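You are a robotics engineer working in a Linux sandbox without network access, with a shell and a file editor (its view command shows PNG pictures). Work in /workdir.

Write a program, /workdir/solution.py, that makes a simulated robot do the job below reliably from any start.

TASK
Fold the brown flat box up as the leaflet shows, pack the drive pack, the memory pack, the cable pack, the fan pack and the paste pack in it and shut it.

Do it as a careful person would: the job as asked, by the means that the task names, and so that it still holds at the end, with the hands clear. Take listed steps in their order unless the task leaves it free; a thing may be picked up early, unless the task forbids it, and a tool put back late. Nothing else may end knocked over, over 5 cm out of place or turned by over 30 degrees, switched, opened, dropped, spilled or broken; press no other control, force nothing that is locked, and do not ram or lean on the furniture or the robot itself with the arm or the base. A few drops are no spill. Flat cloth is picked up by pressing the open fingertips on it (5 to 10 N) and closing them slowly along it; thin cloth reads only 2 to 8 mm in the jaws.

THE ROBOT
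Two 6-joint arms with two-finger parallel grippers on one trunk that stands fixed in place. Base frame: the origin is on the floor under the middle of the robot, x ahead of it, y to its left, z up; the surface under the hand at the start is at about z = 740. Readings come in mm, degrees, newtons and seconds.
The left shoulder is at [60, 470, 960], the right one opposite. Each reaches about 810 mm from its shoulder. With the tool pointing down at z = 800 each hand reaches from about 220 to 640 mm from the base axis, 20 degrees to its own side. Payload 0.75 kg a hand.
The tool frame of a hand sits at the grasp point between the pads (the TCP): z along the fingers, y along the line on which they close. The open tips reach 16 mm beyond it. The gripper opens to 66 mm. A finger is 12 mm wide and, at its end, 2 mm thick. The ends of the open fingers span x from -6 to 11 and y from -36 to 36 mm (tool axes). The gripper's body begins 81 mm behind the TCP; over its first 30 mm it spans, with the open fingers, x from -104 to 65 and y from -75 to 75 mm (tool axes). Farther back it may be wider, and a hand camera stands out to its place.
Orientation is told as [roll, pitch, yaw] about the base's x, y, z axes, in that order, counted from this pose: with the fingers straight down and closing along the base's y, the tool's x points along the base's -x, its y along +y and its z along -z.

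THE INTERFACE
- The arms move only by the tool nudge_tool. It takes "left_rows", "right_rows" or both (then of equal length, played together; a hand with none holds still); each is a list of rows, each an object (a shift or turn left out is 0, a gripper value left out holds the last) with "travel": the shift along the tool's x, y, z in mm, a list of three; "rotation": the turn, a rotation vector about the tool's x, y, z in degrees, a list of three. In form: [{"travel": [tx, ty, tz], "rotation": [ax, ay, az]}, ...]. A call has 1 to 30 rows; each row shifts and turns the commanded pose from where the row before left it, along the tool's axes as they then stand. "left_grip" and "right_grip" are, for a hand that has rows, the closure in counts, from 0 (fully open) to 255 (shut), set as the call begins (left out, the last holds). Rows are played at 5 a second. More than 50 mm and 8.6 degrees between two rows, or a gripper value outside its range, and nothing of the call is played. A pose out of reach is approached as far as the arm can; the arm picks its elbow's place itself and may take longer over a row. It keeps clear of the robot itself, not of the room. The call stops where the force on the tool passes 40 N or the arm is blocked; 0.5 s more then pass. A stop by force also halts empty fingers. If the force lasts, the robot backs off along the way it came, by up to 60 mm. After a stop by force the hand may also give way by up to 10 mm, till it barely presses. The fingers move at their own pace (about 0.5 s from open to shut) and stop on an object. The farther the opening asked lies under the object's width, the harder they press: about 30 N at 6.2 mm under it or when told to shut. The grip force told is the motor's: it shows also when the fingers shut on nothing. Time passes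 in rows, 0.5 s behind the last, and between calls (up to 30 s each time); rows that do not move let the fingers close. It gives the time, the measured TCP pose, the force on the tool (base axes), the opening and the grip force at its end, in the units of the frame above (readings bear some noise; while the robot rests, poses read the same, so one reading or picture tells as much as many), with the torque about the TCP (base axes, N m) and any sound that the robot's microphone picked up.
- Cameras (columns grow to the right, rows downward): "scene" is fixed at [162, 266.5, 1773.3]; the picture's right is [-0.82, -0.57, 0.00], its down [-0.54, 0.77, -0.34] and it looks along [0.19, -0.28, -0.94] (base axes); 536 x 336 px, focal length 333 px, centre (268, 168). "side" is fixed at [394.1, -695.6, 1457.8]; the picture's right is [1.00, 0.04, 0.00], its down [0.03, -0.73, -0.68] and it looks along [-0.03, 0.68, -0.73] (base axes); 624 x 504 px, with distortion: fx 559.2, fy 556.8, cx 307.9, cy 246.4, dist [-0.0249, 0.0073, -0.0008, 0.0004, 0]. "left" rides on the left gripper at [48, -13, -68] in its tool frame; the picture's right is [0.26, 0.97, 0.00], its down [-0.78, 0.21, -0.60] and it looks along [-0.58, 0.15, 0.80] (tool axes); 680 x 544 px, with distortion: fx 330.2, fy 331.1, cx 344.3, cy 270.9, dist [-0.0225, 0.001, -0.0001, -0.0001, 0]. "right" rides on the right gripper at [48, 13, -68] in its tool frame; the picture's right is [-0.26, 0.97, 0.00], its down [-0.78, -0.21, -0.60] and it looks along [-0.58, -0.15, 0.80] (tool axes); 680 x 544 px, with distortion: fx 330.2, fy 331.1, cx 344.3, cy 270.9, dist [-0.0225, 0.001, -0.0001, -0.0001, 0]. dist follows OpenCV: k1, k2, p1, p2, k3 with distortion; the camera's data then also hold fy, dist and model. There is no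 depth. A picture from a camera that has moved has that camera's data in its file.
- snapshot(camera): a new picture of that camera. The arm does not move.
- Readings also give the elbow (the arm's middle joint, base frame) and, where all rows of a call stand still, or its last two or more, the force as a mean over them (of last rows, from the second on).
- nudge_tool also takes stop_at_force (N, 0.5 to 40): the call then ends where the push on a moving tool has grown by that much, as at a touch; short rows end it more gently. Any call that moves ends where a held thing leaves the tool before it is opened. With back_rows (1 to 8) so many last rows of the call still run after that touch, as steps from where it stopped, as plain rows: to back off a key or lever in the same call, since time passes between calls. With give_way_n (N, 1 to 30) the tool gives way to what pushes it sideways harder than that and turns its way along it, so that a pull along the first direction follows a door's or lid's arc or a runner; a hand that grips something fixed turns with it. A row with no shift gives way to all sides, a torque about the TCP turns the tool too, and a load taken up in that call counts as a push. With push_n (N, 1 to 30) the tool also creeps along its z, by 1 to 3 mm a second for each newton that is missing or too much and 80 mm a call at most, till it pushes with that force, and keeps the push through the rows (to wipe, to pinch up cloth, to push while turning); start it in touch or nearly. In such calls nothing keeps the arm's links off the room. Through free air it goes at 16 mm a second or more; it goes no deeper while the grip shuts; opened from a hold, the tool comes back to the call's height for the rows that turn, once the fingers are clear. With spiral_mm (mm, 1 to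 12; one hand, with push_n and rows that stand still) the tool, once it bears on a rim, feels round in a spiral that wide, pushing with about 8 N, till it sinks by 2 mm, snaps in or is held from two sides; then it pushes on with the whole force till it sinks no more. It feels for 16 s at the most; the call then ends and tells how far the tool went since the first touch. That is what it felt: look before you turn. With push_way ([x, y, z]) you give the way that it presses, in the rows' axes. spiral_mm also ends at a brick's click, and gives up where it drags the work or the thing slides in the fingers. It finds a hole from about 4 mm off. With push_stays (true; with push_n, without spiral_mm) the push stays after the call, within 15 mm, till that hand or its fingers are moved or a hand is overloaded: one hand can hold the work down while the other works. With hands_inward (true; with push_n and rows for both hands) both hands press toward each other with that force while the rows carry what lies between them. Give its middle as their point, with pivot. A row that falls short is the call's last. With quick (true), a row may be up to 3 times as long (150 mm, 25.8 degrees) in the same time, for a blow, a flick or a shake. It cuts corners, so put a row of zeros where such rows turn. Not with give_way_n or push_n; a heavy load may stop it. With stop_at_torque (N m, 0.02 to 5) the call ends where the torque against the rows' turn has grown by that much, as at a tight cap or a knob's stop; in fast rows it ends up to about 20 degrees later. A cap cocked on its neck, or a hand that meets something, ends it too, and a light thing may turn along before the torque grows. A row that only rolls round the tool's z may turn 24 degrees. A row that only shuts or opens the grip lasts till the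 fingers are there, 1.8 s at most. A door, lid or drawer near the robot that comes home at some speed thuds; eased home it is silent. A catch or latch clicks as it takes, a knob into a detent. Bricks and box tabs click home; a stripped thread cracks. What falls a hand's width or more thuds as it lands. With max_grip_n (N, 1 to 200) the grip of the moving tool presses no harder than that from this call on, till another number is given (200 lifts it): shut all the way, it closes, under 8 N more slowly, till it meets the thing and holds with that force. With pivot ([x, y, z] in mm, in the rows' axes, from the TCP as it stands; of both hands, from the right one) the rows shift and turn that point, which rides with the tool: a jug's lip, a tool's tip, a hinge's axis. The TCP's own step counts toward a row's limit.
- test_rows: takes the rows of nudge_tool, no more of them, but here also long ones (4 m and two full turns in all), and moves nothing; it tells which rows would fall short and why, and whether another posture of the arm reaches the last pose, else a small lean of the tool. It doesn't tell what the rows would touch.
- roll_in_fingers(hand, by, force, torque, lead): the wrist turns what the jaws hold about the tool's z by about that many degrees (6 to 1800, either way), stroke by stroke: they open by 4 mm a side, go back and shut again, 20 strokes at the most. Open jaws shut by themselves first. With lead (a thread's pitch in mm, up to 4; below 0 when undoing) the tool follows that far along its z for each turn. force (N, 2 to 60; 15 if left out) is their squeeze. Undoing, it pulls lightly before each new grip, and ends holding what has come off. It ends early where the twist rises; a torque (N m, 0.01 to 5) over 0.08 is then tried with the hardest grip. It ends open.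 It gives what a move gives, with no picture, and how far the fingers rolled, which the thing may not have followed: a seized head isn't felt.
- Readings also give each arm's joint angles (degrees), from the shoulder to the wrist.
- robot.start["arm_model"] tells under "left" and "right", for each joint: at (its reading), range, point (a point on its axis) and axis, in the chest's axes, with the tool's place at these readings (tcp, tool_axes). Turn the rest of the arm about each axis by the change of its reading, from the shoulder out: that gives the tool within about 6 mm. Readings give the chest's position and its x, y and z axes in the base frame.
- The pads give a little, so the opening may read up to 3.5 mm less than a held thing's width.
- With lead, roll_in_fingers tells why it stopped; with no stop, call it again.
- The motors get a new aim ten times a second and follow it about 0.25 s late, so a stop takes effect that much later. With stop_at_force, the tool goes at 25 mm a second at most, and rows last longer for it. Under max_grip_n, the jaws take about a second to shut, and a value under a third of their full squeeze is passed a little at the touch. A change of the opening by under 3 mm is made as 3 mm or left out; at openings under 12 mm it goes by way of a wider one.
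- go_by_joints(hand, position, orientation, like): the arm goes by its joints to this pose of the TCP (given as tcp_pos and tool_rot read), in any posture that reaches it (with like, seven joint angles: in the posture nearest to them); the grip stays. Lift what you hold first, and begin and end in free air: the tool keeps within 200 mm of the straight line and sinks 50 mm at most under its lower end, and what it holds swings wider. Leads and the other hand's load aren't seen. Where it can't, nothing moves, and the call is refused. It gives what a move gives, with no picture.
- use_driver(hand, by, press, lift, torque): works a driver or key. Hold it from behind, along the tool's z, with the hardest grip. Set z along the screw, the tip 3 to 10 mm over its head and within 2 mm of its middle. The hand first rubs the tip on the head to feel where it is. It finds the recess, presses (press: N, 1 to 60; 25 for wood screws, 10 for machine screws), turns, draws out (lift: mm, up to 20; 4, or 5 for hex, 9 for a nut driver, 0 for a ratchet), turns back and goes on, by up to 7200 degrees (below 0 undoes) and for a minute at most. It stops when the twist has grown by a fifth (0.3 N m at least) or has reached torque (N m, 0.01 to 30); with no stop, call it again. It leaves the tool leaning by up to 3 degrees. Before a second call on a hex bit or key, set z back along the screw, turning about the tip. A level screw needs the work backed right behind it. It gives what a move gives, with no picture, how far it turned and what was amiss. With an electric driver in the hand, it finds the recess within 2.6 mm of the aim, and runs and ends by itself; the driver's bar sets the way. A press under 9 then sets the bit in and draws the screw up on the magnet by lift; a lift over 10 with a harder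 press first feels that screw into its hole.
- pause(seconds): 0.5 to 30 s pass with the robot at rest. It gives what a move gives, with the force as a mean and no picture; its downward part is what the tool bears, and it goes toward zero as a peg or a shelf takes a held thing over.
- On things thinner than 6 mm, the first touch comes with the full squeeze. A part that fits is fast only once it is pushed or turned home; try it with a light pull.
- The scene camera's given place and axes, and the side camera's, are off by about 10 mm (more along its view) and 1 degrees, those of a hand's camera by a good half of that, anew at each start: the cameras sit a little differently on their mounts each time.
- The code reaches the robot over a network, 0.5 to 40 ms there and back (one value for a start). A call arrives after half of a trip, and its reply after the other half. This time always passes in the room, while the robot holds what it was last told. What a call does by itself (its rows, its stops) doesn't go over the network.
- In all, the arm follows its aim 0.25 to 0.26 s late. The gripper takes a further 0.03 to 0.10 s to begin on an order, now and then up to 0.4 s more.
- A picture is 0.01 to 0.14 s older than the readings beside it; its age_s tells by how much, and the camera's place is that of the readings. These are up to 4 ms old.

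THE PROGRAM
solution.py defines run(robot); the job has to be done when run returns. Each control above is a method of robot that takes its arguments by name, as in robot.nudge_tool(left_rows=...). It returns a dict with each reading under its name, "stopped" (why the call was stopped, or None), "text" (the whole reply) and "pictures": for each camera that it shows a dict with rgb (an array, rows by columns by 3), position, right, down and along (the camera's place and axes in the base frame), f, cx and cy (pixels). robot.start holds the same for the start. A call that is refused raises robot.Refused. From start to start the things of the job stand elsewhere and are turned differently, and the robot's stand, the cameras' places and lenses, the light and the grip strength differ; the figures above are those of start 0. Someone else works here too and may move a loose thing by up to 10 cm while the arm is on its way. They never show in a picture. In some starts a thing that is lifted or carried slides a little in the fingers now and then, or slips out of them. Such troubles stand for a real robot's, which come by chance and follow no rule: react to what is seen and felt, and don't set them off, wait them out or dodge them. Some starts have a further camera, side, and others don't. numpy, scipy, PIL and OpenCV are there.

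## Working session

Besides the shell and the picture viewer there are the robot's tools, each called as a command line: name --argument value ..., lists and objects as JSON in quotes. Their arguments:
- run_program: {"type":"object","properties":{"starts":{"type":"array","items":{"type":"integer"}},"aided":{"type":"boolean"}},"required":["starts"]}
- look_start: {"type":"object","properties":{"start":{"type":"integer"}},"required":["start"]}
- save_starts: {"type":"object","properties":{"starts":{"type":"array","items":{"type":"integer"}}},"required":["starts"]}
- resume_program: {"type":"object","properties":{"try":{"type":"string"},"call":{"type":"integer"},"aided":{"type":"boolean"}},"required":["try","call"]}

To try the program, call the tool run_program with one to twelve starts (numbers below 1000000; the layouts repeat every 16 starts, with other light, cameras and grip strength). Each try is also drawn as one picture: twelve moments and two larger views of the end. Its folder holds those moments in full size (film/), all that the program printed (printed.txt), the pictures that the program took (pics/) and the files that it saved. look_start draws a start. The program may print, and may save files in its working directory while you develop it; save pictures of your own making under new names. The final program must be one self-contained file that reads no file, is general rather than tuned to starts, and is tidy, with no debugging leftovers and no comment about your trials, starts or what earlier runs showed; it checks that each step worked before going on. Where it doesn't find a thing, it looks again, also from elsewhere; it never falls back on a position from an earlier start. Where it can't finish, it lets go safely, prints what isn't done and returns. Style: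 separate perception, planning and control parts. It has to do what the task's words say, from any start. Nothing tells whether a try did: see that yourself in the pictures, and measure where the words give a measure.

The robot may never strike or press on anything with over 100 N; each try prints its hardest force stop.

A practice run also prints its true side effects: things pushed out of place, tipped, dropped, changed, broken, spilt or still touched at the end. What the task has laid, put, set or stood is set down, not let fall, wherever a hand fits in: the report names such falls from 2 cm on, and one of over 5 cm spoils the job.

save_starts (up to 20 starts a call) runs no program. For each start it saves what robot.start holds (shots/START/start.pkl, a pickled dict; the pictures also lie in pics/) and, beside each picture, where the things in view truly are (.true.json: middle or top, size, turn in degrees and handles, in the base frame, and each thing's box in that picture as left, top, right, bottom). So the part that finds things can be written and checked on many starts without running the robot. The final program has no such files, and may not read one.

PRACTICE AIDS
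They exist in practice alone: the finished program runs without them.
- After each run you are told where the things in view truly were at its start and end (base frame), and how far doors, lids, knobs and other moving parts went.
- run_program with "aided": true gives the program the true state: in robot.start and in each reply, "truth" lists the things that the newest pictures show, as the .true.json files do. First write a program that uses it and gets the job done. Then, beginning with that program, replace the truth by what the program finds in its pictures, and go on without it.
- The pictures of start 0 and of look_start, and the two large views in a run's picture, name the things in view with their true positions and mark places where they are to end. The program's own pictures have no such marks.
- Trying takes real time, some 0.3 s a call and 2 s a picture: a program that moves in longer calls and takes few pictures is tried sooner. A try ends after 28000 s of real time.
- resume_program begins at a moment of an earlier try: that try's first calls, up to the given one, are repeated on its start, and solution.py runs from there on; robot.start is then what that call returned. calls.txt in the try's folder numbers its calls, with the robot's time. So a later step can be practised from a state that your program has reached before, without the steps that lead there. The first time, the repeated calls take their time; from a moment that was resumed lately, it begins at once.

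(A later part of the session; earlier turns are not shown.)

```bash
cd /workdir; cat src/c_plan.py src/c_steps.py
```

```text
# ============================================================ planning

PLATFORM_X, PLATFORM_Z = 180.0, 833.0             # the front and top of the robot's stand
STRETCHED = 28.0                                  # the elbow's angle from which on the arm presses well
ROOMY = 20.0                                      # more room than this is of no use
# Balls (x, y, z, radius) that cover the gripper's body, and one finger of the shut hand.
BODY_BALLS = np.array([(x, y, z, 6) for x in (-30, 14) for y in (-69, 69) for z in (-86, -104)]
                      + [(48, y, -75, 18) for y in (-13, 13)] + [(-78, 0, -112, 30), (-50, 0, -125, 30)]
                      + [(-8, y, -97, 22) for y in (-40, 0, 40)] + [(0, 0, -145, 38), (0, 0, -195, 38)], float)
FINGER_BALLS = np.array([(4, 1, 11, 5), (3, 3, 0, 8), (2, 6, -16, 12), (-2, 9, -36, 16), (-8, 8, -58, 20)], float)
FINGERS = 2 * len(FINGER_BALLS)
# Corners of the two shut fingers, from their tips back.
STICK = np.array([(x, side * (2 + 0.4 * depth), 16 - depth) for depth in range(0, 60, 8) for side in (1, -1)
                  for x in (-1 - 0.37 * depth, 9 + 0.21 * depth)])


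def balls(hand, pose, joints, opening=WIDEST):
    """Rows of centre and radius for balls round the fingers, the gripper and the forearm."""
    _, _, points = forward(hand, joints)
    finger = FINGER_BALLS + [0, opening / 2, 0, 0]
    own = np.vstack([finger, finger * [1, -1, 1, 1], BODY_BALLS])
    forearm = [(*(points[3] + share * (points[2] - points[3])), 36) for share in (0.2, 0.4, 0.6, 0.8)]
    return np.vstack([np.column_stack([apply(pose, own[:, :3]), own[:, 3]]), forearm])


def gap(first, second):
    return (cdist(first[:, :3], second[:, :3]) - first[:, 3:] - second[:, 3]).min()


def other_hand(hand):
    return HANDS[hand == "left"]


def tool_pose(point, along, across, at=TIP):
    """The pose with the tool's point `at` on `point`, its fingers pointing `along` and closing `across`."""
    axes = aligned(along, np.asarray(across, float))
    return rigid(np.asarray(point, float) - axes @ at, axes)


def facing(point, along, heading):
    """The pose with the fingertips at `point` and the hand's camera looking toward a compass heading."""
    return tool_pose(point, along, (-sin(heading), cos(heading), 0))


def moved(pose, shift):
    return rigid(shift) @ pose


def backed(pose, distance):
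    """The pose drawn back along the fingers."""
    return pose @ rigid((0, 0, -distance))


def parked(hand):
    side = -MIRROR[hand]
    return facing((290, 400 * side, TABLE + 230), -Z, -50 * side)


def joint_path(hand, start, end, count):
    """Poses on the way with the joints turning evenly, lifted to be no lower than the straight line."""
    first, last = solve(hand, start), solve(hand, end)
    poses = []
    for share in np.arange(1, count) / count:
        pose = forward(hand, first + share * (last - first))[0]
        lifted = moved(pose, Z * max(0.0, start[2, 3] + share * (end[2, 3] - start[2, 3]) - pose[2, 3]))
        poses.append(pose if solve(hand, lifted) is None else lifted)
    return poses + [end]


class Plan:
    """Poses that a hand is to pass through, how much they are disliked, and the choices that led to them."""

    def __init__(self, hand, poses, penalty=0.0, opening=WIDEST, **choices):
        self.hand, self.poses, self.penalty, self.opening = hand, poses, penalty, opening
        self.room = None
        vars(self).update(choices)

    @property
    def score(self):
        return self.room - self.penalty

    def balls(self):
        return np.vstack([balls(self.hand, pose, solve(self.hand, pose), self.opening) for pose in self.poses])


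class Space:
    """Where the hands may be: within reach, and clear of the table, the stand, standing things and each other."""

    def __init__(self, scene, frame=None, angles=None, without=()):
        self.scene = scene
        self.frame = scene.frame if frame is None else frame
        self.angles = {**scene.angles, **(angles or {})}
        self.panels = fold(self.frame, self.angles)
        points = np.vstack([apply(self.panels[name], SURFACE[name]) for name in PANELS if name not in without]
                           + [scene.obstacles(without)])
        points = points[points[:, 2] > TABLE + 9]
        self.things = cKDTree(points) if len(points) else None

    def room(self, hand, pose, opening=WIDEST, other=None):
        """The least margin (about mm) that this pose leaves; below zero it can't be taken."""
        joints = solve(hand, pose)
        if joints is None:
            return -100.0
        readings = joints - self.scene.joint_errors(hand)
        margin = 2 * min((readings - JOINT_RANGE[0]).min(), (JOINT_RANGE[1] - readings).min())
        margin = min(margin, 0.8 * (joints[2] - STRETCHED))
        if margin < 0:
            return margin
        own = balls(hand, pose, joints, opening)
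        table = (own[FINGERS:, 2] - own[FINGERS:, 3]).min() - TABLE - 4
        stand = (np.maximum(own[:, 0] - PLATFORM_X, own[:, 2] - PLATFORM_Z) - own[:, 3]).min() - 16
        margin = min(margin, 3 * table, stand)
        if self.things is not None:
            margin = min(margin, 2 * ((self.things.query(own[:, :3])[0] - own[:, 3]).min() - 3))
        return margin if other is None else min(margin, gap(own, other) - 20)

    def fits(self, plan, other=None):
        plan.room = ROOMY
        for pose in plan.poses:
            plan.room = min(plan.room, self.room(plan.hand, pose, plan.opening, other))
            if plan.room < 0:
                return False
        wrists = np.array([solve(plan.hand, pose)[3:] for pose in plan.poses])
        return np.abs(np.diff(wrists, axis=0)).max(initial=0) < 120

    def best(self, plans, other=None):
        """The plan with the most room for its penalty, or None if none fits."""
        best = None
        for plan in sorted(plans, key=lambda plan: plan.penalty):
            if best is not None and ROOMY - plan.penalty <= best.score:
                break
            if self.fits(plan, other) and (best is None or plan.score > best.score):
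                best = plan
        return best

    def with_holder(self, plans, spots):
        """The best plan beside which the other hand can press on one of `spots(plan)`; that is its `hold`."""
        whole = Space(self.scene, self.frame, self.angles)
        best = None
        for plan in sorted(filter(self.fits, plans), key=lambda plan: -plan.score)[:30]:
            if best is not None and plan.score + 12 <= best.score + best.hold.score:
                break
            plan.hold = whole.best(pressing_plans(other_hand(plan.hand), spots(plan)), plan.balls())
            if plan.hold is not None and (best is None or plan.score + plan.hold.score > best.score + best.hold.score):
                best = plan
        return best

    def route(self, starts, ends, openings):
        """Stages {hand: pose} by which the hands get to their ends through free air."""
        def lifted(poses, height):
            raised = {hand: moved(pose, Z * max(0.0, TABLE + height - pose[2, 3])) for hand, pose in poses.items()}
            return {hand: pose if self.room(hand, pose) > 0 else poses[hand] for hand, pose in raised.items()}

        def least_room(stages):
            here, least = dict(starts), ROOMY
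            for stage in stages:
                paths = {hand: joint_path(hand, here[hand], stage.get(hand, here[hand]), 8) for hand in HANDS}
                for i in range(1, 7):
                    own = {hand: balls(hand, paths[hand][i], solve(hand, paths[hand][i]), openings[hand]) for hand in HANDS}
                    least = min(least, *(self.room(hand, paths[hand][i], openings[hand], own[other_hand(hand)])
                                         for hand in stage))
                here.update(stage)
            return least

        moving = {hand: starts[hand] for hand in ends}
        routes = [[ends]] + [[lifted(moving, height), lifted(ends, height), ends] for height in (150, 220, 300)]
        home = {hand: parked(hand) for hand in ends}
        for height in (150, 260):
            routes += [[lifted(moving, height), home, lifted(ends, height), ends]]
        rooms = []
        for stages in routes:
            rooms.append(least_room(stages))
            if rooms[-1] >= 6:
                break
        return routes[int(np.argmax(rooms))]


def pressing_plans(hand, spots):
    """Ways to press the open fingertips on one of these (point, penalty), leaning back toward the shoulder."""
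    plans = []
    for (point, penalty), lean, swing, flip in itertools.product(spots, (15, 27, 38, 48), (0, -30, 30), (1, -1)):
        way = rotation(Z * swing) @ unit((point - SHOULDER[hand]) * [1, 1, 0])
        pose = tool_pose(point + Z * 4.5 * sin(lean), way * sin(lean) - Z * cos(lean), np.cross(Z, way) * flip)
        plans.append(Plan(hand, [pose, moved(pose, Z * 75)], penalty + 0.15 * lean + 0.05 * abs(swing)))
    return plans


def hinge_frame(parent_pose, name):
    """A frame on a panel's crease: x leads into the flat panel, y along the crease, z off its inner face."""
    _, point, way, _ = PANELS[name]
    return parent_pose @ rigid((*point, CARD / 2), np.column_stack([(*way, 0), np.cross(Z, (*way, 0)), Z]))


def hinge_force(hinge, angle, inward=0.0, onward=0.0):
    """A force toward the crease and one that folds the panel on, in the base frame."""
    return hinge[:3, :3] @ rotation(Y * -angle) @ [-inward, 0, onward]


class Scoop:
    """The outer finger of an open hand, set to work on a panel whose crease lies on the table."""

    def __init__(self, along, lean, flip):
        self.along, self.lean, self.flip = along, lean, flip

    def contact(self, opening=WIDEST):
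        return TIP + Y * self.flip * opening / 2

    def at(self, hinge, radius, angle, above=0.0, tilt=6.0, opening=WIDEST):
        """The fingertip so far from the crease, where the panel lies when folded by this angle."""
        axes = rotation(Y * tilt) @ aligned(rotation(X * self.lean) @ -Z, X * self.flip)
        height = radius * sin(angle) + above + 4.5 * abs(sin(self.lean)) - CARD / 2
        return hinge @ rigid((radius * cos(angle), self.along, height) - axes @ self.contact(opening), axes)


def against_ear(space, name, angle, axes, clear=0.0):
    """The pose in which the shut fingers, coming from above, just touch an ear that is folded by this angle."""
    ear = hinge_frame(space.panels[PANELS[name][0]], name) @ turn(Y, -angle)
    up = ear[:3, 1] * np.sign(ear[2, 1])
    tip = ear[:3, 3] + 42 * ear[:3, 0]
    tip += up * (TABLE + 13 - tip[2]) / up[2]
    corners = (STICK - TIP) @ axes.T
    reach = (corners[corners[:, 2] < 44] @ ear[:3, 2]).max()
    return rigid(tip - unit(ear[:3, 2] * [1, 1, 0]) * (reach + CARD / 2 + clear) - axes @ TIP, axes)


# ---- plans for the folding steps; each takes the box as it is or as it might be

LENGTH = {"side": SIDE_HEIGHT, "wing": 46.5, "flap": FLAP_LENGTH, "inner": 51.5}
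OVERFOLD = {"side": 138.0, "wing": 146.0, "flap": 146.0}


def kind(name):
    return name.rstrip("+-")


def family(name):
    """A panel and all that hang on it."""
    return [name] + [kin for child in CREASES if PANELS[child][0] == name for kin in family(child)]


def plan_flat_fold(scene, name, frame=None):
    """Get a side, a wing or the flap up from the table and fold it over, the other hand holding."""
    space = Space(scene, frame, without=family(name))
    hinge, length = hinge_frame(space.panels[PANELS[name][0]], name), LENGTH[kind(name)]
    middle = 236 * hinge_frame(np.eye(4), name)[1, 1] if kind(name) == "wing" else 0.0
    offsets = {"side": (0, -30, 30, -55, 55), "wing": (0, -25, 25), "flap": (0, -40, 40)}[kind(name)]
    plans = []
    for hand, offset, lean, flip in itertools.product(HANDS, offsets, range(-30, 31, 10), (1, -1)):
        scoop = Scoop(middle + offset, lean, flip)
        poses = [scoop.at(hinge, length + beyond, angle, above) for beyond, angle, above in
                 ((6, 0, 75), (6, 0, 0), (0, 45, 0), (-12, 90, 0), (-12, 138, 0), (-4, 50, 50))]
        plans.append(Plan(hand, poses, 0.3 * abs(lean) + 0.04 * abs(offset), scoop=scoop))

    def spots(plan):
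        return [(apply(hinge, (-depth, plan.scoop.along + aside, CARD / 2)), 0.25 * abs(aside) + 0.03 * depth)
                for depth in ((100, 125) if name == "flap" else (120, 160)) for aside in (0, -25, 25)
                if abs(plan.scoop.along + aside - middle) < 60]

    return space.with_holder(plans, spots)


def plan_ear(scene, name, frame=None):
    """Sweep an ear inward with the shut fingers, the other hand holding."""
    space = Space(scene, frame, without=[name, PANELS[name][0]])
    corner = np.sign(SLABS[name].mean(0) * [1, 1, 0])
    wanted = space.frame[:3, :3] @ unit(corner * [-1, 1, 0]) * 0.27
    plans = []
    for hand, (lean, way), heading in itertools.product(
            HANDS, [(0, 0)] + list(itertools.product((15, 28), range(0, 360, 30))), range(0, 360, 90)):
        top = np.array([sin(lean) * cos(way), sin(lean) * sin(way), cos(lean)])
        if np.dot(top, wanted) >= 0:
            axes = facing(np.zeros(3), -top, heading + scene.place[2] + 45)[:3, :3]
            start, end = against_ear(space, name, 0, axes, 8), against_ear(space, name, 72, axes)
            sweep = [against_ear(space, name, angle, axes) for angle in (50, 100, 142)]
            plans.append(Plan(hand, [moved(start, Z * 65), start, *sweep, moved(end, Z * 65)],
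                              30 * np.linalg.norm(top[:2] - wanted[:2]), 0.0, axes=axes))

    def spots(_):
        return [(apply(space.frame, corner * [u, v, 0] + Z * CARD), 0.05 * (80 + u + v))
                for u in (-35, 0) for v in (-40, -10)]

    return space.with_holder(plans, spots)


FRONT_SWEEP = [(104, 12), (98, 40), (95, 70), (95, 90), (92, 104)]           # radius and angle of the fingertip
ROLL = [(50, 52), (35, 52), (20, 52), (10, 42), (0, 42)]                     # tilt and opening of the hand


def plan_front(scene, frame=None):
    """Get the front wall up from the table, the other hand holding."""
    space = Space(scene, frame, without=family("front") + ["front ear+", "front ear-"])
    hinge = hinge_frame(space.frame, "front")
    plans = []
    for hand, lean, flip in itertools.product(HANDS, range(-20, 21, 10), (1, -1)):
        scoop = Scoop(0, lean, flip)
        poses = [scoop.at(hinge, 118, 0, 75), scoop.at(hinge, 118, 0), *(scoop.at(hinge, *at) for at in FRONT_SWEEP[1::3])]
        plans.append(Plan(hand, poses, 0.3 * abs(lean), scoop=scoop))
    return space.with_holder(plans, lambda _: floor_spots(space))


def floor_spots(space):
    return [(apply(space.frame, (u, v, CARD)), 0.15 * abs(u)) for u in (0, -20, 20) for v in (25, 50)]


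def plan_roll(scene, frame=None):
    """Roll the inner wall over with one finger while the other keeps the front wall up."""
    space = Space(scene, frame, without=family("front") + ["front ear+", "front ear-"])
    hinge = hinge_frame(space.frame, "front")
    plans = []
    for hand, lean, flip in itertools.product(HANDS, range(-20, 21, 10), (1, -1)):
        scoop = Scoop(0, lean, flip)
        poses = [scoop.at(hinge, 90, 15, above, *ROLL[0]) for above in (70, 0)]
        poses += [scoop.at(hinge, 29, 87, 0, *grip) for grip in ROLL[::2]] + [scoop.at(hinge, 85, 87, 0, 0, 20)]
        plans.append(Plan(hand, poses, 0.4 * abs(lean), ROLL[0][1], scoop=scoop))
    return space.with_holder(plans, lambda _: floor_spots(space))


def plan_slide(scene, place):
    """Press on the floor and draw the box to this place. The fingers grip the card only while nearly upright."""
    space, start = Space(scene), scene.place
    change = np.array([place[0] - start[0], place[1] - start[1], wrap(place[2] - start[2])])
    parts = 2 + int(abs(change[2]) // 15)
    frames = [box_frame(*(start + change * part / parts)) @ inverse(space.frame) for part in range(parts + 1)]
    plans = []
    for hand, u, v, lean, heading in itertools.product(HANDS, (0, -35, 35), (0, -30, 30), (0, 12, 20), range(0, 360, 45)):
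        point = apply(space.frame, (u, v, CARD + 4.5 * sin(lean)))
        back = rotation(Z * -change[2] / 2) @ unit((SHOULDER[hand] - point) * [1, 1, 0])
        level = np.array([cos(heading), sin(heading), 0])
        if lean == 0 or abs(np.dot(level, back)) > 0.7:
            pose = facing(point, -Z * cos(lean) - level * np.sign(np.dot(level, back)) * sin(lean), heading)
            poses = [moved(pose, Z * 75), *(frame @ pose for frame in frames), moved(frames[-1] @ pose, Z * 75)]
            plans.append(Plan(hand, poses, 0.4 * lean + 0.04 * math.hypot(u, v)))
    fitting = [plan for plan in plans if space.fits(Plan(plan.hand, plan.poses[:2]))]
    return Space(scene, without=list(PANELS)).best(fitting)
```

```bash
cd /workdir; cat src/d_move.py src/e_job.py src/f_fold.py
```

```text
# ============================================================ control

SAG = np.array([0.0, 0.95, 0.45, 0.0, 0.0, 0.0])
STICTION = np.array([0.12, 0.68, 0.38, 0.15, 0.2, 0.2])
NO_FORCE = np.zeros(3)


class Arm:
    """One arm's command: where it should truly be, and what it is told so as to get there."""

    def __init__(self, hand, scene):
        self.hand, self.scene = hand, scene
        self.aim = None                   # the pose that the robot was last told
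        self.goal = None                  # where the tool is meant to be
        self.force = NO_FORCE             # what it is meant to exert there
        self.contact = TIP
        self.way = np.zeros(6)            # which way each joint last turned, -1 to 1
        self.lag = np.array([SAG + STICTION, SAG - STICTION])
        self.reading = self.joints = None

    def read(self, reply):
        self.reading = read_pose(reply, self.hand)
        joints = solve(self.hand, self.reading)
        self.joints = np.delete(np.array(reply[self.hand + "_joint angles"], float), 2)
        if joints is not None and np.abs(joints - self.joints).max() < 1:
            self.joints = joints

    @property
    def true_joints(self):
        return self.joints + self.scene.joint_errors(self.hand)

    @property
    def pose(self):
        return forward(self.hand, self.true_joints)[0]

    @property
    def balls(self):
        return balls(self.hand, self.pose, self.true_joints)

    def rest_here(self):
        self.goal, self.force = self.pose, NO_FORCE

    def joints_for(self, pose):
        joints = solve(self.hand, pose)
        if joints is None:
            raise Failed(f"the {self.hand} hand can't reach far enough")
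        return joints

    def aim_for(self, joints, change, force):
        """The pose to command so that the joints, turning by `change`, get here and exert this force."""
        self.way = np.clip(self.way + change / 0.12, -1, 1)
        lag = self.lag[0] + (self.lag[1] - self.lag[0]) * (self.way + 1) / 2
        give = joint_load(self.hand, joints, force, self.contact) / JOINT_STIFFNESS
        told = joints - self.scene.joint_errors(self.hand) - lag + give
        return forward(self.hand, np.clip(told, JOINT_RANGE[0] - 2, JOINT_RANGE[1] + 2))[0]

    def learn_lag(self):
        """After a move through free air, note how far each joint stayed behind its command."""
        told = solve(self.hand, self.aim)
        for side, chosen in enumerate((self.way < -0.99, self.way > 0.99)):
            if told is not None:
                usual = SAG + (1 - 2 * side) * STICTION
                learnt = np.clip(self.lag[side] + 0.7 * (self.joints - told - self.lag[side]), usual - 0.7, usual + 0.7)
                self.lag[side, chosen] = learnt[chosen]


class Arms:
    """Moves the two arms in true coordinates, and takes pictures."""

    def __init__(self, robot, scene):
        self.robot, self.scene = robot, scene
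        self.arm = {hand: Arm(hand, scene) for hand in HANDS}
        self.reply = None
        self.heard = ""
        self.take(robot.start)

    def __getitem__(self, hand):
        return self.arm[hand]

    def take(self, reply):
        self.reply = {key: value for key, value in reply.items() if key != "pictures"}
        self.heard += " ".join(line for line in reply.get("text", "").split("\n") if "sound" in line or "hear" in line)
        for arm in self.arm.values():
            arm.read(reply)

    def wait(self, seconds):
        self.take(self.robot.pause(seconds=seconds))

    def opening(self, hand):
        return self.reply[hand + "_grip_width"]

    def picture(self, camera):
        return Picture(camera, self.robot.snapshot(camera=camera)["pictures"][camera])

    def swing(self, hand, pose):
        """Go there by the joints; this also makes the robot's command known exactly."""
        arm = self[hand]
        joints = arm.joints_for(pose)
        aim = arm.aim_for(joints, joints - arm.true_joints, NO_FORCE)
        angles = Rotation.from_matrix(aim[:3, :3] @ TOOL_AT_ZERO).as_euler("xyz", degrees=True)
        self.take(self.robot.go_by_joints(hand=hand, position=aim[:3, 3].tolist(), orientation=angles.tolist(),
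                                          like=np.insert(joints, 2, 0.0).tolist()))
        arm.aim, arm.goal, arm.force = aim, pose, NO_FORCE

    def play(self, aims, openings=None, **options):
        """Command these poses, one a row; False if the robot stopped on the way."""
        aims = {**{hand: [self[hand].aim] for hand in openings or ()}, **aims}
        count = max(len(poses) for poses in aims.values())
        rows = {hand: [] for hand in aims}
        for i in range(count):
            ends = {hand: poses[min(i, len(poses) - 1)] for hand, poses in aims.items()}
            gaps = [apart(self[hand].aim, end) for hand, end in ends.items()]
            parts = max(1, *(math.ceil(max(distance / 49, angle / 8.5)) for distance, angle in gaps))
            for hand, end in ends.items():
                start = self[hand].aim
                for part in range(1, parts + 1):
                    aim = between(start, end, part / parts)
                    step = inverse(self[hand].aim) @ aim
                    rows[hand].append({"travel": step[:3, 3].tolist(),
                                       "rotation": rotation_vector(step[:3, :3]).tolist()})
                    self[hand].aim = aim
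        grips = {hand + "_grip": round(255 * (1 - width / WIDEST)) for hand, width in (openings or {}).items()}
        total = len(next(iter(rows.values())))
        for first in range(0, total, 30):
            batch = {hand + "_rows": rows[hand][first:first + 30] for hand in rows}
            self.take(self.robot.nudge_tool(**batch, **grips, **options))
            if self.reply["stopped"] or "as far as the arm can" in self.reply["text"]:
                for hand in aims:
                    self[hand].aim = self[hand].reading
                    self[hand].rest_here()
                return False
        return True

    def move(self, paths, step=25.0, forces=None, free=False, **options):
        """Lead the tools along straight lines through these poses, while their forces go over to `forces`."""
        paths = {hand: [self[hand].goal, *(path if isinstance(path, list) else [path])] for hand, path in paths.items()}
        legs = max(len(path) for path in paths.values()) - 1
        paths = {hand: path + path[-1:] * (legs + 1 - len(path)) for hand, path in paths.items()}
        counts = [max(1, *(math.ceil(max(distance / step, angle / min(7.5, 0.6 * step)))
                           for distance, angle in (apart(*path[leg:leg + 2]) for path in paths.values())))
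                  for leg in range(legs)]
        aims = {}
        for hand, path in paths.items():
            arm = self[hand]
            poses = [between(*path[leg:leg + 2], (i + 1) / count) for leg, count in enumerate(counts) for i in range(count)]
            wanted = np.asarray((forces or {}).get(hand, arm.force), float)
            if wanted.ndim == 1:
                poses += poses[-1:] * (len(poses) == 1 and not np.array_equal(wanted, arm.force))
                pushes = [(arm.force + wanted) / 2] + [wanted] * (len(poses) - 1)
            else:
                wanted = np.vstack([arm.force, wanted])
                pushes = [wanted[leg] + (wanted[leg + 1] - wanted[leg]) * (i + 1) / count
                          for leg, count in enumerate(counts) for i in range(count)]
            joints = [arm.true_joints if free else arm.joints_for(arm.goal)] + [arm.joints_for(pose) for pose in poses]
            aims[hand] = [arm.aim_for(after, after - before, push) for before, after, push in zip(joints, joints[1:], pushes)]
            arm.goal, arm.force = path[-1], pushes[-1]
        done = self.play(aims, **options)
        for hand in paths if free and done else ():
            self[hand].learn_lag()
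        return done

    def settle(self, *hands, within=0.8):
        """Trim the commands until these free hands stand at their goals."""
        for _ in range(3):
            misses = {hand: apart(self[hand].pose @ rigid(TIP), self[hand].goal @ rigid(TIP)) for hand in hands}
            off = [hand for hand, (distance, angle) in misses.items() if distance > within or angle > 0.6 * within]
            if not off:
                return
            self.move({hand: self[hand].goal for hand in off}, free=True)

    def travel(self, targets, **options):
        """Go through free air to these poses, by a way that is clear."""
        starts = {hand: self[hand].goal for hand in HANDS}
        for stage in Space(self.scene).route(starts, targets, {hand: self.opening(hand) for hand in HANDS}):
            paths = {hand: joint_path(hand, self[hand].goal, pose, 4) for hand, pose in stage.items()
                     if max(apart(self[hand].goal, pose)) > 1}
            if paths and not self.move(paths, 42.0, {hand: NO_FORCE for hand in paths}, free=True, **options):
                return False
        return True

    def grip(self, hand, opening, squeeze=200, rows=1):
        """Open or shut one hand where it stands."""
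        self.play({hand: [self[hand].aim] * rows}, {hand: opening}, max_grip_n=squeeze)
        return self.opening(hand)


# ============================================================ the job

HOLDING = 21.0                    # N with which one hand holds the box down
DRAWING = 9.0                     # N with which it presses to draw the box along
EDGE_PUSH = 9.0                   # N on the edge of a flat panel, so that the fingertip takes it along
SETTING = 5.0                     # s for which a crease is held over, to take its set


class Job:
    def __init__(self, robot):
        self.scene = Scene(robot.start)
        self.arms = Arms(robot, self.scene)

    def calibrate(self):
        """Find the blank, and learn the arms' and cameras' errors by looking at it from several poses."""
        scene, arms = self.scene, self.arms
        for hand in HANDS:
            arms.swing(hand, parked(hand))
        overview = arms.picture("scene")
        if not scene.search_blank(overview):
            raise Failed("the flat box was not found")
        scene.fit(overview)
        middle = apply(scene.frame, (0, 70, 0)) * [0.5, 0.5, 1] + [205, 0, 0]
        views = [((-70, -210, 190), (0.15, 0.2), 50), ((-50, -130, 120), (0.1, 0.6), -10),
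                 ((40, -150, 110), (0.5, 0.5), -70), ((60, -220, 160), (0.0, 0.1), 120),
                 ((20, -140, 130), (0.3, 0.35), 175), ((0, -200, 170), (0.45, 0.1), 85)]
        pictures = {hand: [] for hand in HANDS}
        for offset, lean, heading in views:
            poses = {hand: facing(middle + np.multiply(offset, [1, sign, 1]), (lean[0], lean[1] * sign, -1), heading * sign)
                     for hand, sign in MIRROR.items()}
            poses = {hand: pose for hand, pose in poses.items() if Space(scene).room(hand, pose) > 0}
            if poses:
                arms.travel(poses)
            for hand in poses:
                pictures[hand].append(arms.picture(hand))
        for hand in HANDS:
            scene.assume(scene.CAMERA[hand], *measure_mount(hand, pictures[hand], scene.mount[hand]))
            scene.learn_tones(pictures[hand])
        for pair in itertools.zip_longest(*pictures.values()):
            for picture in filter(None, pair):
                scene.fit(picture)
        for hand in HANDS:
            arms[hand].rest_here()

    # ---- working with one hand while the other holds the box down

    def look_at_box(self, *cameras):
        """Refresh the box's place from these cameras."""
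        self.scene.expect_place()
        pictures = [self.arms.picture(camera) for camera in cameras]
        for picture in pictures:
            self.scene.fit(picture)
        return pictures

    def take_up(self, plan):
        """Bring both hands over their places, look, and press the holding hand on the box."""
        arms, holder = self.arms, plan.hold.hand
        log(plan.hand, 'room', plan.room, 'pen', plan.penalty, 'hold', plan.hold.room, plan.hold.penalty)  # DEV
        planned = self.scene.frame
        arms.travel({plan.hand: plan.poses[0], holder: plan.hold.poses[1]},
                    openings={plan.hand: plan.opening, holder: WIDEST})
        self.look_at_box(*HANDS)
        spot = self.scene.frame @ inverse(planned) @ plan.hold.poses[0]
        arms[holder].contact = TIP
        arms.move({holder: moved(spot, Z * 6)}, free=True)
        arms.settle(holder, within=2.0)
        arms.move({holder: spot}, 4.0, {holder: -Z * HOLDING})

    def work(self, plan, steps, step=6.0, **options):
        """Lead the working hand through these (pose, force)."""
        poses, forces = zip(*steps)
        return self.arms.move({plan.hand: list(poses)}, step, {plan.hand: forces}, **options)

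    def lift_off(self, hand):
        self.arms.move({hand: moved(self.arms[hand].goal, Z * 2)}, forces={hand: NO_FORCE})
        self.arms.move({hand: moved(self.arms[hand].goal, Z * 75)})

    def let_go(self, plan, last):
        """Lift the working hand to this pose, and the holding hand off the box."""
        self.work(plan, [(last, NO_FORCE)], 20.0)
        self.lift_off(plan.hold.hand)

    def slide_box(self, place):
        """Draw the box over the table toward this place, with the fingertips pressed on its floor."""
        scene, arms = self.scene, self.arms
        plan = plan_slide(scene, place)
        hand = plan.hand
        log('slide', hand, scene.place, '->', np.array(place), plan.room)  # DEV
        arms.travel({hand: plan.poses[0], other_hand(hand): parked(other_hand(hand))}, openings={hand: WIDEST})
        arms[hand].contact = TIP
        arms.move({hand: moved(plan.poses[1], Z * 6)}, free=True)
        arms.move({hand: plan.poses[1]}, 4.0, {hand: -Z * DRAWING})
        start = arms[hand].pose
        way = plan.poses[-2][:3, 3] - plan.poses[1][:3, 3]
        drag = 0.6 * DRAWING * way / max(np.linalg.norm(way), 25.0) - Z * DRAWING
        arms.move({hand: plan.poses[2:-1]}, 8.0, {hand: drag})
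        end = arms[hand].pose
        arms[hand].goal = moved(arms[hand].goal, (end - arms[hand].goal)[:3, 3] * [1, 1, 0])
        self.lift_off(hand)
        frame = end @ inverse(start) @ scene.frame
        scene.expect_place((*frame[:2, 3], math.degrees(math.atan2(frame[1, 0], frame[0, 0]))))
        B('felt')  # DEV
        scene.expect_place(None, 15.0, 6.0)
        for camera in ("scene", hand):
            scene.fit(arms.picture(camera))
        B('seen'); T('slid')  # DEV

    # ---- folding

    def prise(self, plan, hinge, length, top):
        """Push a flat panel's edge toward its crease and up, so that it stays off the table when let go,
        and get the fingertip under it. Gives the crease's frame as it was felt."""
        scoop, arm = plan.scoop, self.arms[plan.hand]
        arm.contact = scoop.contact()

        def felt():
            tip = apply(inverse(hinge) @ arm.pose, arm.contact)
            slid = tip[0] - math.sqrt(length ** 2 - min(abs(tip[2]), 0.8 * length) ** 2)
            return hinge @ rigid(X * slid) if -14 < slid < 6 else hinge

        self.arms.move({plan.hand: scoop.at(hinge, length + 7, 0, 8)}, free=True)
        self.arms.settle(plan.hand, within=1.5)
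        self.work(plan, [(scoop.at(hinge, length + 6, 0), -Z * 3)], 4.0)
        self.work(plan, [(scoop.at(hinge, length - 1, 0), hinge_force(hinge, 0, push) - Z * 3) for push in (3, EDGE_PUSH)], 2.0)
        N('pushed', plan, hinge)  # DEV
        hinge = felt()
        self.work(plan, [(scoop.at(hinge, length - 1, angle), hinge_force(hinge, angle, EDGE_PUSH, 3))
                         for angle in np.linspace(0, top, 4)[1:]], 4.0)
        self.arms.wait(1.0)
        hinge = felt()
        N('prised', plan, hinge)  # DEV
        self.work(plan, [(scoop.at(hinge, length + beyond, angle), NO_FORCE)
                         for beyond, angle in ((0, top), (9, 0.6 * top), (8, 1))], 8.0)
        self.work(plan, [(scoop.at(hinge, length + beyond, 0), hinge_force(hinge, 0, push) - Z * 2)
                         for beyond, push in ((2, 0), (-5, 5))], 4.0)
        return hinge

    def fold_flat(self, name):
        scene, plan = self.scene, plan_flat_fold(self.scene, name)
        self.take_up(plan)
        hinge, length = hinge_frame(scene.panels[PANELS[name][0]], name), LENGTH[kind(name)]
        hinge = self.prise(plan, hinge, length, 55 if name == "flap" else 42)
        scoop, end = plan.scoop, OVERFOLD[kind(name)]
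        self.work(plan, [(scoop.at(hinge, length - 6, 25), hinge_force(hinge, 25, 4, 3))]
                  + [(scoop.at(hinge, length - 12, angle), hinge_force(hinge, angle, 0, 2 + angle / 32))
                     for angle in (55, 85, 112, end)])
        self.arms.wait(SETTING)
        N('over', plan, hinge)  # DEV
        self.work(plan, [(scoop.at(hinge, length + beyond, angle), NO_FORCE) for beyond, angle in ((-12, 100), (-4, 50))], 10.0)
        self.let_go(plan, scoop.at(hinge, length - 4, 50, 50))
        scene.expect_angle(name, 82, 6)

    def fold_ear(self, name):
        scene, plan = self.scene, plan_ear(self.scene, name)
        self.take_up(plan)
        space = Space(scene)
        hinge = hinge_frame(space.panels[PANELS[name][0]], name)
        self.arms[plan.hand].contact = TIP
        start = against_ear(space, name, 0, plan.axes, 8)
        self.arms.move({plan.hand: [moved(start, Z * 65), start]}, free=True)
        self.work(plan, [(against_ear(space, name, angle, plan.axes), hinge_force(hinge, angle, 0, angle / 90))
                         for angle in (0, 25, 50, 75, 100, 122, 142)], 8.0)
        self.arms.wait(SETTING)
        N('ear', plan, hinge)  # DEV
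        self.work(plan, [(against_ear(space, name, angle, plan.axes), NO_FORCE) for angle in (110, 72)], 12.0)
        self.let_go(plan, moved(against_ear(space, name, 72, plan.axes), Z * 65))
        scene.expect_angle(name, 80, 6)

    def raise_front(self):
        scene, plan = self.scene, plan_front(self.scene)
        self.take_up(plan)
        ridge = (RIDGE_V + INNER_V) / 2 - WALL_V
        hinge = self.prise(plan, hinge_frame(scene.frame, "front") @ rigid(X * ridge), 55.0, 45) @ rigid(X * -ridge)
        scoop = plan.scoop
        self.work(plan, [(scoop.at(hinge, radius, angle), hinge_force(hinge, angle, 3 * (angle < 30), 2))
                         for radius, angle in FRONT_SWEEP], 8.0)
        self.arms.wait(SETTING)
        N('front up', plan, hinge)  # DEV
        self.work(plan, [(scoop.at(hinge, radius, angle), NO_FORCE) for radius, angle in ((100, 75), (112, 42))], 12.0)
        self.let_go(plan, scoop.at(hinge, 112, 42, 45))
        for name, angle in (("front", 48), ("ridge", 5), ("inner", 5)):
            scene.expect_angle(name, angle, 8)

    def roll_front(self):
        scene, arms, plan = self.scene, self.arms, plan_roll(self.scene)
        self.take_up(plan)
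        hinge, scoop, hand = hinge_frame(scene.frame, "front"), plan.scoop, plan.hand
        arms[hand].contact = scoop.contact(ROLL[0][1])
        arms.move({hand: [scoop.at(hinge, 90, 15, above, *ROLL[0]) for above in (70, 0)]}, free=True)
        self.work(plan, [(scoop.at(hinge, radius, angle, 0, *ROLL[0]), hinge_force(hinge, 90, 0, push))
                         for radius, angle, push in ((42, 35, 0), (32, 60, 4), (29, 87, 8))])
        N('in', plan, hinge)  # DEV
        for grip in ROLL[1:]:
            self.work(plan, [(scoop.at(hinge, 29, 87, 0, *grip), hinge_force(hinge, 90, 0, 8) - Z * 3)], openings={hand: grip[1]})
            N(str(grip), plan, hinge)  # DEV
        for opening, push in ((28, 7), (16, 5), (0, 3)):
            self.work(plan, [(scoop.at(hinge, 26, 87, 0, 0, max(opening, 9)), hinge_force(hinge, 90, 0, push))], openings={hand: opening})
            N(str(opening), plan, hinge)  # DEV
        arms.wait(1.0)
        self.work(plan, [(arms[hand].goal, NO_FORCE)], openings={hand: 30})
        N('open', plan, hinge)  # DEV
        self.let_go(plan, moved(arms[hand].goal, Z * 60))
        for name in family("front") + ["side+", "side-", "front ear+", "front ear-"]:
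            scene.expect_angle(name, 90, 1.5)
```

View /workdir/start0/pics/000_side.png

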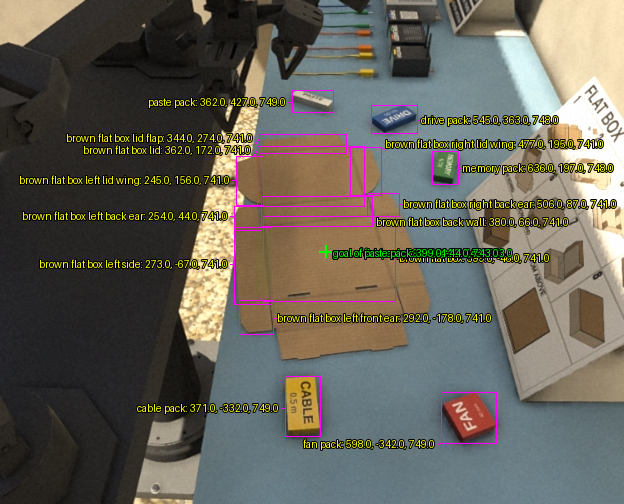

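```bash
cd /workdir; cat dev/harness.py dev/mk.py dev/dry.py dev/go.sh dev/lg.sh dev/pl.py dev/x7.py dev/mont.py; ls runs; ls runs/027*; ls runs/027*/film
```

```text
import pickle,base64,builtins,copy,traceback
np.set_printoptions(precision=1,suppress=True,linewidth=200)
_LOG=open('log.txt','w')
def log(*a): builtins.print(*[round(float(x),1) if isinstance(x,(float,np.floating)) else x for x in a],file=_LOG,flush=True)
_SH={'brown flat box ':'','left ':'-','right ':'+','front ':'f','back ':'b','lid wing':'wing','lid flap':'flap',' ':''}
def _short(n):
    for a,c in _SH.items(): n=n.replace(a,c)
    return n
class Spy:
    def __init__(s,r,n=0): s.r=r; s.start=r.start; s.Refused=r.Refused; s.n=n; s.truth=r.start.get('truth'); s.clock=0; s.pics=0
    def __getattr__(s,k):
        def f(**kw):
            o=getattr(s.r,k)(**kw); s.n+=1; s.truth=o.get('truth',s.truth); s.clock=o.get('clock',s.clock)
            if k!='snapshot':
                ex=[l[:230] for l in o['text'].split('\n') if not l.startswith(('clock','left_','right_','chest','left joints','right joints','stops so far'))]
                if ex: log('  !!',s.n,ex)
            else: s.pics+=1
            return o
        return f
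SPY=None;JOB=None
def T(tag='',only=None):
    if not SPY.truth: log(f'[{SPY.n}]',tag); return {}
    D={t['name']:t for t in SPY.truth}; x=D.get('brown flat box')
    log(f'[{SPY.n}]',tag,(*map(round,x['centre']),round(x['yaw']),x['tilt']) if x else None,' '.join(f"{_short(n)}={t['now']:.0f}" for n,t in sorted(D.items()) if 'now' in t and abs(t['now'])>.5))
    return D
def S(h,at=TIP):
    a=JOB.arms[h]; F=JOB.scene.frame; r=JOB.arms.reply
    log('     ',h[0],'tip',apply(inverse(F)@a.pose,at),'err',F[:3,:3].T@(apply(a.pose,at)-apply(a.goal,at)),'rot',F[:3,:3].T@rotation_vector(a.pose[:3,:3]@a.goal[:3,:3].T),'F',np.round(F[:3,:3].T@r[h+'_force']).astype(int),'w',r[h+'_grip_width'],r[h+'_gripper_force'])
def TF():
    x={t['name']:t for t in SPY.truth or []}.get('brown flat box'); return JOB.scene.frame if x is None else box_frame(*x['centre'][:2],x['yaw'])
def N(tag,plan,hinge):
    h=plan.hand; A=JOB.arms; H=TF()@inverse(JOB.scene.frame)@hinge; t=apply(inverse(H)@A[h].pose,A[h].contact); f=H[:3,:3].T@A.reply[h+'_force']
    T('%s tip(r%.0f,%.0f° y%.0f) F%.0f,%.0f w%.0f/%.0f |'%(tag,np.hypot(t[0],t[2]),math.degrees(math.atan2(t[2],t[0])),t[1],f[0],f[2],A.opening(h),A.reply[h+'_gripper_force']))
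def B(tag=''):
    s=JOB.scene; log('      est',tag,s.place,' '.join(f'{n}={a:.0f}' for n,a in s.angles.items() if abs(a)>1))
def CK(name):
    JOB.arms.robot=None; pickle.dump((SPY.n,_state(JOB)),open(f'ck_{name}.pkl','wb')); JOB.arms.robot=SPY; log('CK',name,SPY.n,'t',SPY.clock,'pics',SPY.pics)
def _state(j):
    return dict(job={k:v for k,v in vars(j).items() if k not in('scene','arms')},scene=vars(j.scene),arms={k:v for k,v in vars(j.arms).items() if k not in('scene','robot','arm')},arm={h:{k:v for k,v in vars(j.arms[h]).items() if k!='scene'} for h in HANDS})
def begin(robot):
    global SPY,JOB
    if RESUME is None:
        SPY=Spy(robot); JOB=Job(SPY); return JOB
    n,st=pickle.loads(base64.b64decode(RESUME)); SPY=Spy(robot,n); j=JOB=Job.__new__(Job); vars(j).update(st['job'])
    j.scene=Scene.__new__(Scene); vars(j.scene).update(st['scene']); j.arms=Arms.__new__(Arms); vars(j.arms).update(st['arms'],scene=j.scene,robot=SPY,arm={})
    for h in HANDS: a=j.arms.arm[h]=Arm(h,j.scene); vars(a).update(st['arm'][h])
    return j
def run(robot):
    j=begin(robot)
    try: main(j)
    except Exception: log(traceback.format_exc()[-900:])
def verbose(j):
    mv=j.arms.move
    def m(paths,*a,**k):
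        r=mv(paths,*a,**k); A=j.arms; F=TF(); R=F[:3,:3].T; o=[]
        if k.get('free'): return r
        for h in paths:
            a=A[h]; p=apply(a.pose,a.contact)
            o.append('%s tip%s err%s want%s F%s'%(h[0],*[str(np.round(x).astype(int).tolist()).replace(' ','') for x in(apply(inverse(F),p),R@(p-apply(a.goal,a.contact)),R@a.force,-R@A.reply[h+'_force'])]))
        T(' '.join(o)); return r
    j.arms.move=m
import sys,glob,base64,pickle
src=''.join(open(f).read() for f in sorted(glob.glob('/workdir/src/[a-y]_*.py')))
R=None
if len(sys.argv)>2:
    d=glob.glob(f'/workdir/runs/{sys.argv[2]}*/')[0]; raw=open(d+f'ck_{sys.argv[3]}.pkl','rb').read(); R=base64.b64encode(raw); print('resume',d,pickle.loads(raw)[0])
out=src+open('/workdir/dev/harness.py').read()+f'\nRESUME={R!r}\n'+open('/workdir/dev/'+sys.argv[1]).read()
compile(out,'solution.py','exec'); open('/workdir/solution.py','w').write(out)
"""dry.py [start]: run solution.py against a perfect kinematic robot whose pictures show the program's own belief"""
import sys,os,pickle,numpy as np,cv2
os.makedirs('/tmp/dry',exist_ok=True); os.chdir('/tmp/dry')
G={'__name__':'sol'}; exec(compile(open('/workdir/solution.py').read(),'solution.py','exec'),G)
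from scipy.spatial.transform import Rotation as Rot
st=pickle.load(open(f'/workdir/shots/{sys.argv[1] if len(sys.argv)>1 else 5}/start.pkl','rb'))
class Fake:
    class Refused(Exception): pass
    def __init__(s):
        s.start=st; s.P={h:G['read_pose'](st,h) for h in G['HANDS']}; s.w={h:66. for h in s.P}; s.t=0; s.sync=G['RESUME'] is not None
        s.M={h:G['inverse'](s.P[h])@G['Picture'](h,st['pictures'][h]).given for h in s.P}
    def fix(s):
        if s.sync:
            s.sync=False; A=pickle.loads(G['base64'].b64decode(G['RESUME']))[1]
            for h in s.P: s.P[h]=A['arm'][h]['aim'].copy(); s.w[h]=A['arms']['reply'][h+'_grip_width']
    def q(s,h):
        q=G['solve'](h,s.P[h]); return q+G['SAG']-G['STICTION']*G['JOB'].arms[h].way
    def truth(s):
        p=G['JOB'].scene.place; return [{'name':'brown flat box','centre':[p[0],p[1],741],'yaw':p[2],'tilt':0}]
    def reply(s):
        r={'clock':s.t,'text':'clock','stopped':None,'truth':s.truth()}
        for h in s.P:
            q=s.q(h); P=G['forward'](h,q)[0]
            r.update({h+'_tcp_pos':P[:3,3].tolist(),h+'_tool_rot':Rot.from_matrix(P[:3,:3]@G['TOOL_AT_ZERO']).as_euler('xyz',degrees=True).tolist(),h+'_force':[0,0,0],h+'_wrist_torque':[0,0,0],h+'_grip_width':s.w[h],h+'_gripper_force':0,h+'_joint angles':np.insert(q,2,0).tolist()})
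        return r
    def nudge_tool(s,**k):
        s.fix()
        for h in s.P:
            for r in k.get(h+'_rows',[]):
                assert np.linalg.norm(r['travel'])<=50 and np.linalg.norm(r['rotation'])<=8.6
                s.P[h]=G['nudged'](s.P[h],np.r_[r['travel'],r['rotation']]); q=G['solve'](h,s.P[h])
                if q is None or (q<G['JOINT_RANGE'][0]-5).any() or (q>G['JOINT_RANGE'][1]+5).any(): G['log']('DRY: row out of range',h,q)
            if h+'_grip' in k:
                w=66*(1-k[h+'_grip']/255); s.w[h]=w if w>1 else G.get('DRYW',lambda w:1.5)(s.w[h])
        s.t+=.5+.2*max(len(k.get(h+'_rows',[])) for h in s.P); return s.reply()
    def go_by_joints(s,hand,position,orientation,like=None):
        s.fix(); s.P[hand]=G['read_pose']({hand+'_tcp_pos':position,hand+'_tool_rot':orientation},hand); s.t+=2; return s.reply()
    def pause(s,seconds): s.fix(); s.t+=seconds; return s.reply()
    def snapshot(s,camera):
        s.fix(); d=dict(st['pictures'][camera]); sc=G['JOB'].scene
        if camera in s.P:
            C=G['forward'](camera,s.q(camera))[0]@s.M[camera]; d.update(position=C[:3,3],right=C[:3,0],down=C[:3,1],along=C[:3,2])
        if camera in s.P or 'scene' in sc.tones:
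            p=G['Picture'](camera,d); m=G['draw_solids'](p,sc.camera(p),sc.solids()); t,c=sc.tones.get(camera,(-.12,.15))
            col=lambda f:np.array([100+155*f,100,100-155*f]); d['rgb']=np.where(m[...,None]>0,col(c),col(t)).astype(np.uint8)
        return {'pictures':{camera:d},'text':''}
G['run'](Fake()); G['_LOG'].close(); L=open('log.txt').read().split('\n')
print('\n'.join(l for l in L if len(sys.argv)>2 or not l.startswith(('     ','[','cal ')) or 'File' in l))
#!/bin/bash
# go.sh start xN.py [run ck]: build, dry-run; a failed dry run leaves a solution.py that stops at once
cd /workdir/dev; s=$1; shift; python3 mk.py "$@" || { echo "(" > ../solution.py; exit; }
o=$(python3 dry.py $((s%16)) 2>&1); if echo "$o" | grep -q -E 'Error|Traceback|File "'; then echo "$o" | tail -12 | cut -c1-200; echo "(" > ../solution.py; else echo "$o" | grep -E 'DRY|noplan|FAIL' | sort | uniq -c | head -5; echo built; fi
#!/bin/bash
# print the log of the newest n runs
for d in $(ls -dt /workdir/runs/*/ | head -${1:-1} | sort); do echo "== $d"; cat $d/log.txt; done
import sys,pickle,glob,os
os.chdir('/tmp'); exec(''.join(open(f).read() for f in sorted(glob.glob('/workdir/src/[a-y]_*.py'))))
np.set_printoptions(precision=0,suppress=True,linewidth=200)
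st=pickle.load(open('/workdir/shots/5/start.pkl','rb')); sc=Scene(st)
import json,time
def truth(k):
    D={}
    for f in glob.glob(f'/workdir/shots/{k}/pics/*.true.json'):
        d=json.load(open(f)); d=d if isinstance(d,list) else [v for v in d.values() if isinstance(v,list)][0]
        D.update({x['name']:x for x in d})
    return D
def todo(j,plan,do,*a):
    if plan(j.scene,*a) is None: log('noplan',a); return
    do(*a); T(str(a)); B()
def main(j):
    if RESUME is None: j.calibrate(); B(); CK('cal')
    j.slide_box((425,-50,15))
    for n in('side-','side+'): todo(j,plan_flat_fold,j.fold_flat,n)
    CK('sides')
    for n in('back ear+','front ear-','front ear+'): todo(j,plan_ear,j.fold_ear,n)
    j.slide_box((430,-150,0)); todo(j,plan_ear,j.fold_ear,'back ear-')
    CK('ears'); todo(j,plan_front,j.raise_front); CK('front'); todo(j,plan_roll,j.roll_front); CK('rolled'); j.look_at_box(*HANDS); T(); B()
#!/usr/bin/env python3
"""mont.py out cols scale files... (file may have :r for rot180, :x0,y0,x1,y1 crop)"""
import sys,cv2,numpy as np,os
out,cols,sc=sys.argv[1],int(sys.argv[2]),float(sys.argv[3])
ims=[]
for f in sys.argv[4:]:
    p=f.split(':'); im=cv2.imread(p[0])
    for o in p[1:]:
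        if o=='r': im=cv2.rotate(im,cv2.ROTATE_180)
        elif o=='g': im=(255*(im/255.)**0.55).astype(np.uint8)
        else:
            a=list(map(int,o.split(','))); im=im[a[1]:a[3],a[0]:a[2]]
    im=cv2.resize(im,None,fx=sc,fy=sc,interpolation=cv2.INTER_CUBIC if sc>1 else cv2.INTER_AREA)
    cv2.putText(im,os.path.basename(p[0])[:-4],(3,14),0,0.5,(0,255,255),1)
    ims.append(im)
H=max(i.shape[0] for i in ims);W=max(i.shape[1] for i in ims)
R=(len(ims)+cols-1)//cols
M=np.zeros((R*H,cols*W,3),np.uint8)
for k,i in enumerate(ims): M[k//cols*H:k//cols*H+i.shape[0],k%cols*W:k%cols*W+i.shape[1]]=i
cv2.imwrite(out,M)
002_start0
003_start0
004_start0
005_start0
006_start9
007_start9
008_start9
009_start9
010_start9
011_start10
011_start23
011_start5
012_start21
012_start9
013_start5
014_start5
015_start5
016_start5
017_start5
018_start5
019_start10
019_start5
019_start7
020_start10
020_start5
021_start7
022_start7
023_start7
024_start7
025_start7
026_start7
027_start7
calls.txt
ck_ears.pkl
ck_front.pkl
ck_rolled.pkl
ck_sides.pkl
film
film.png
log.txt
pics
printed.txt
solution.py
00_25s.png
01_35s.png
02_53s.png
03_66s.png
04_78s.png
05_93s.png
06_110s.png
07_118s.png
08_139s.png
09_155s.png
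10_183s.png
11_201s.png
```

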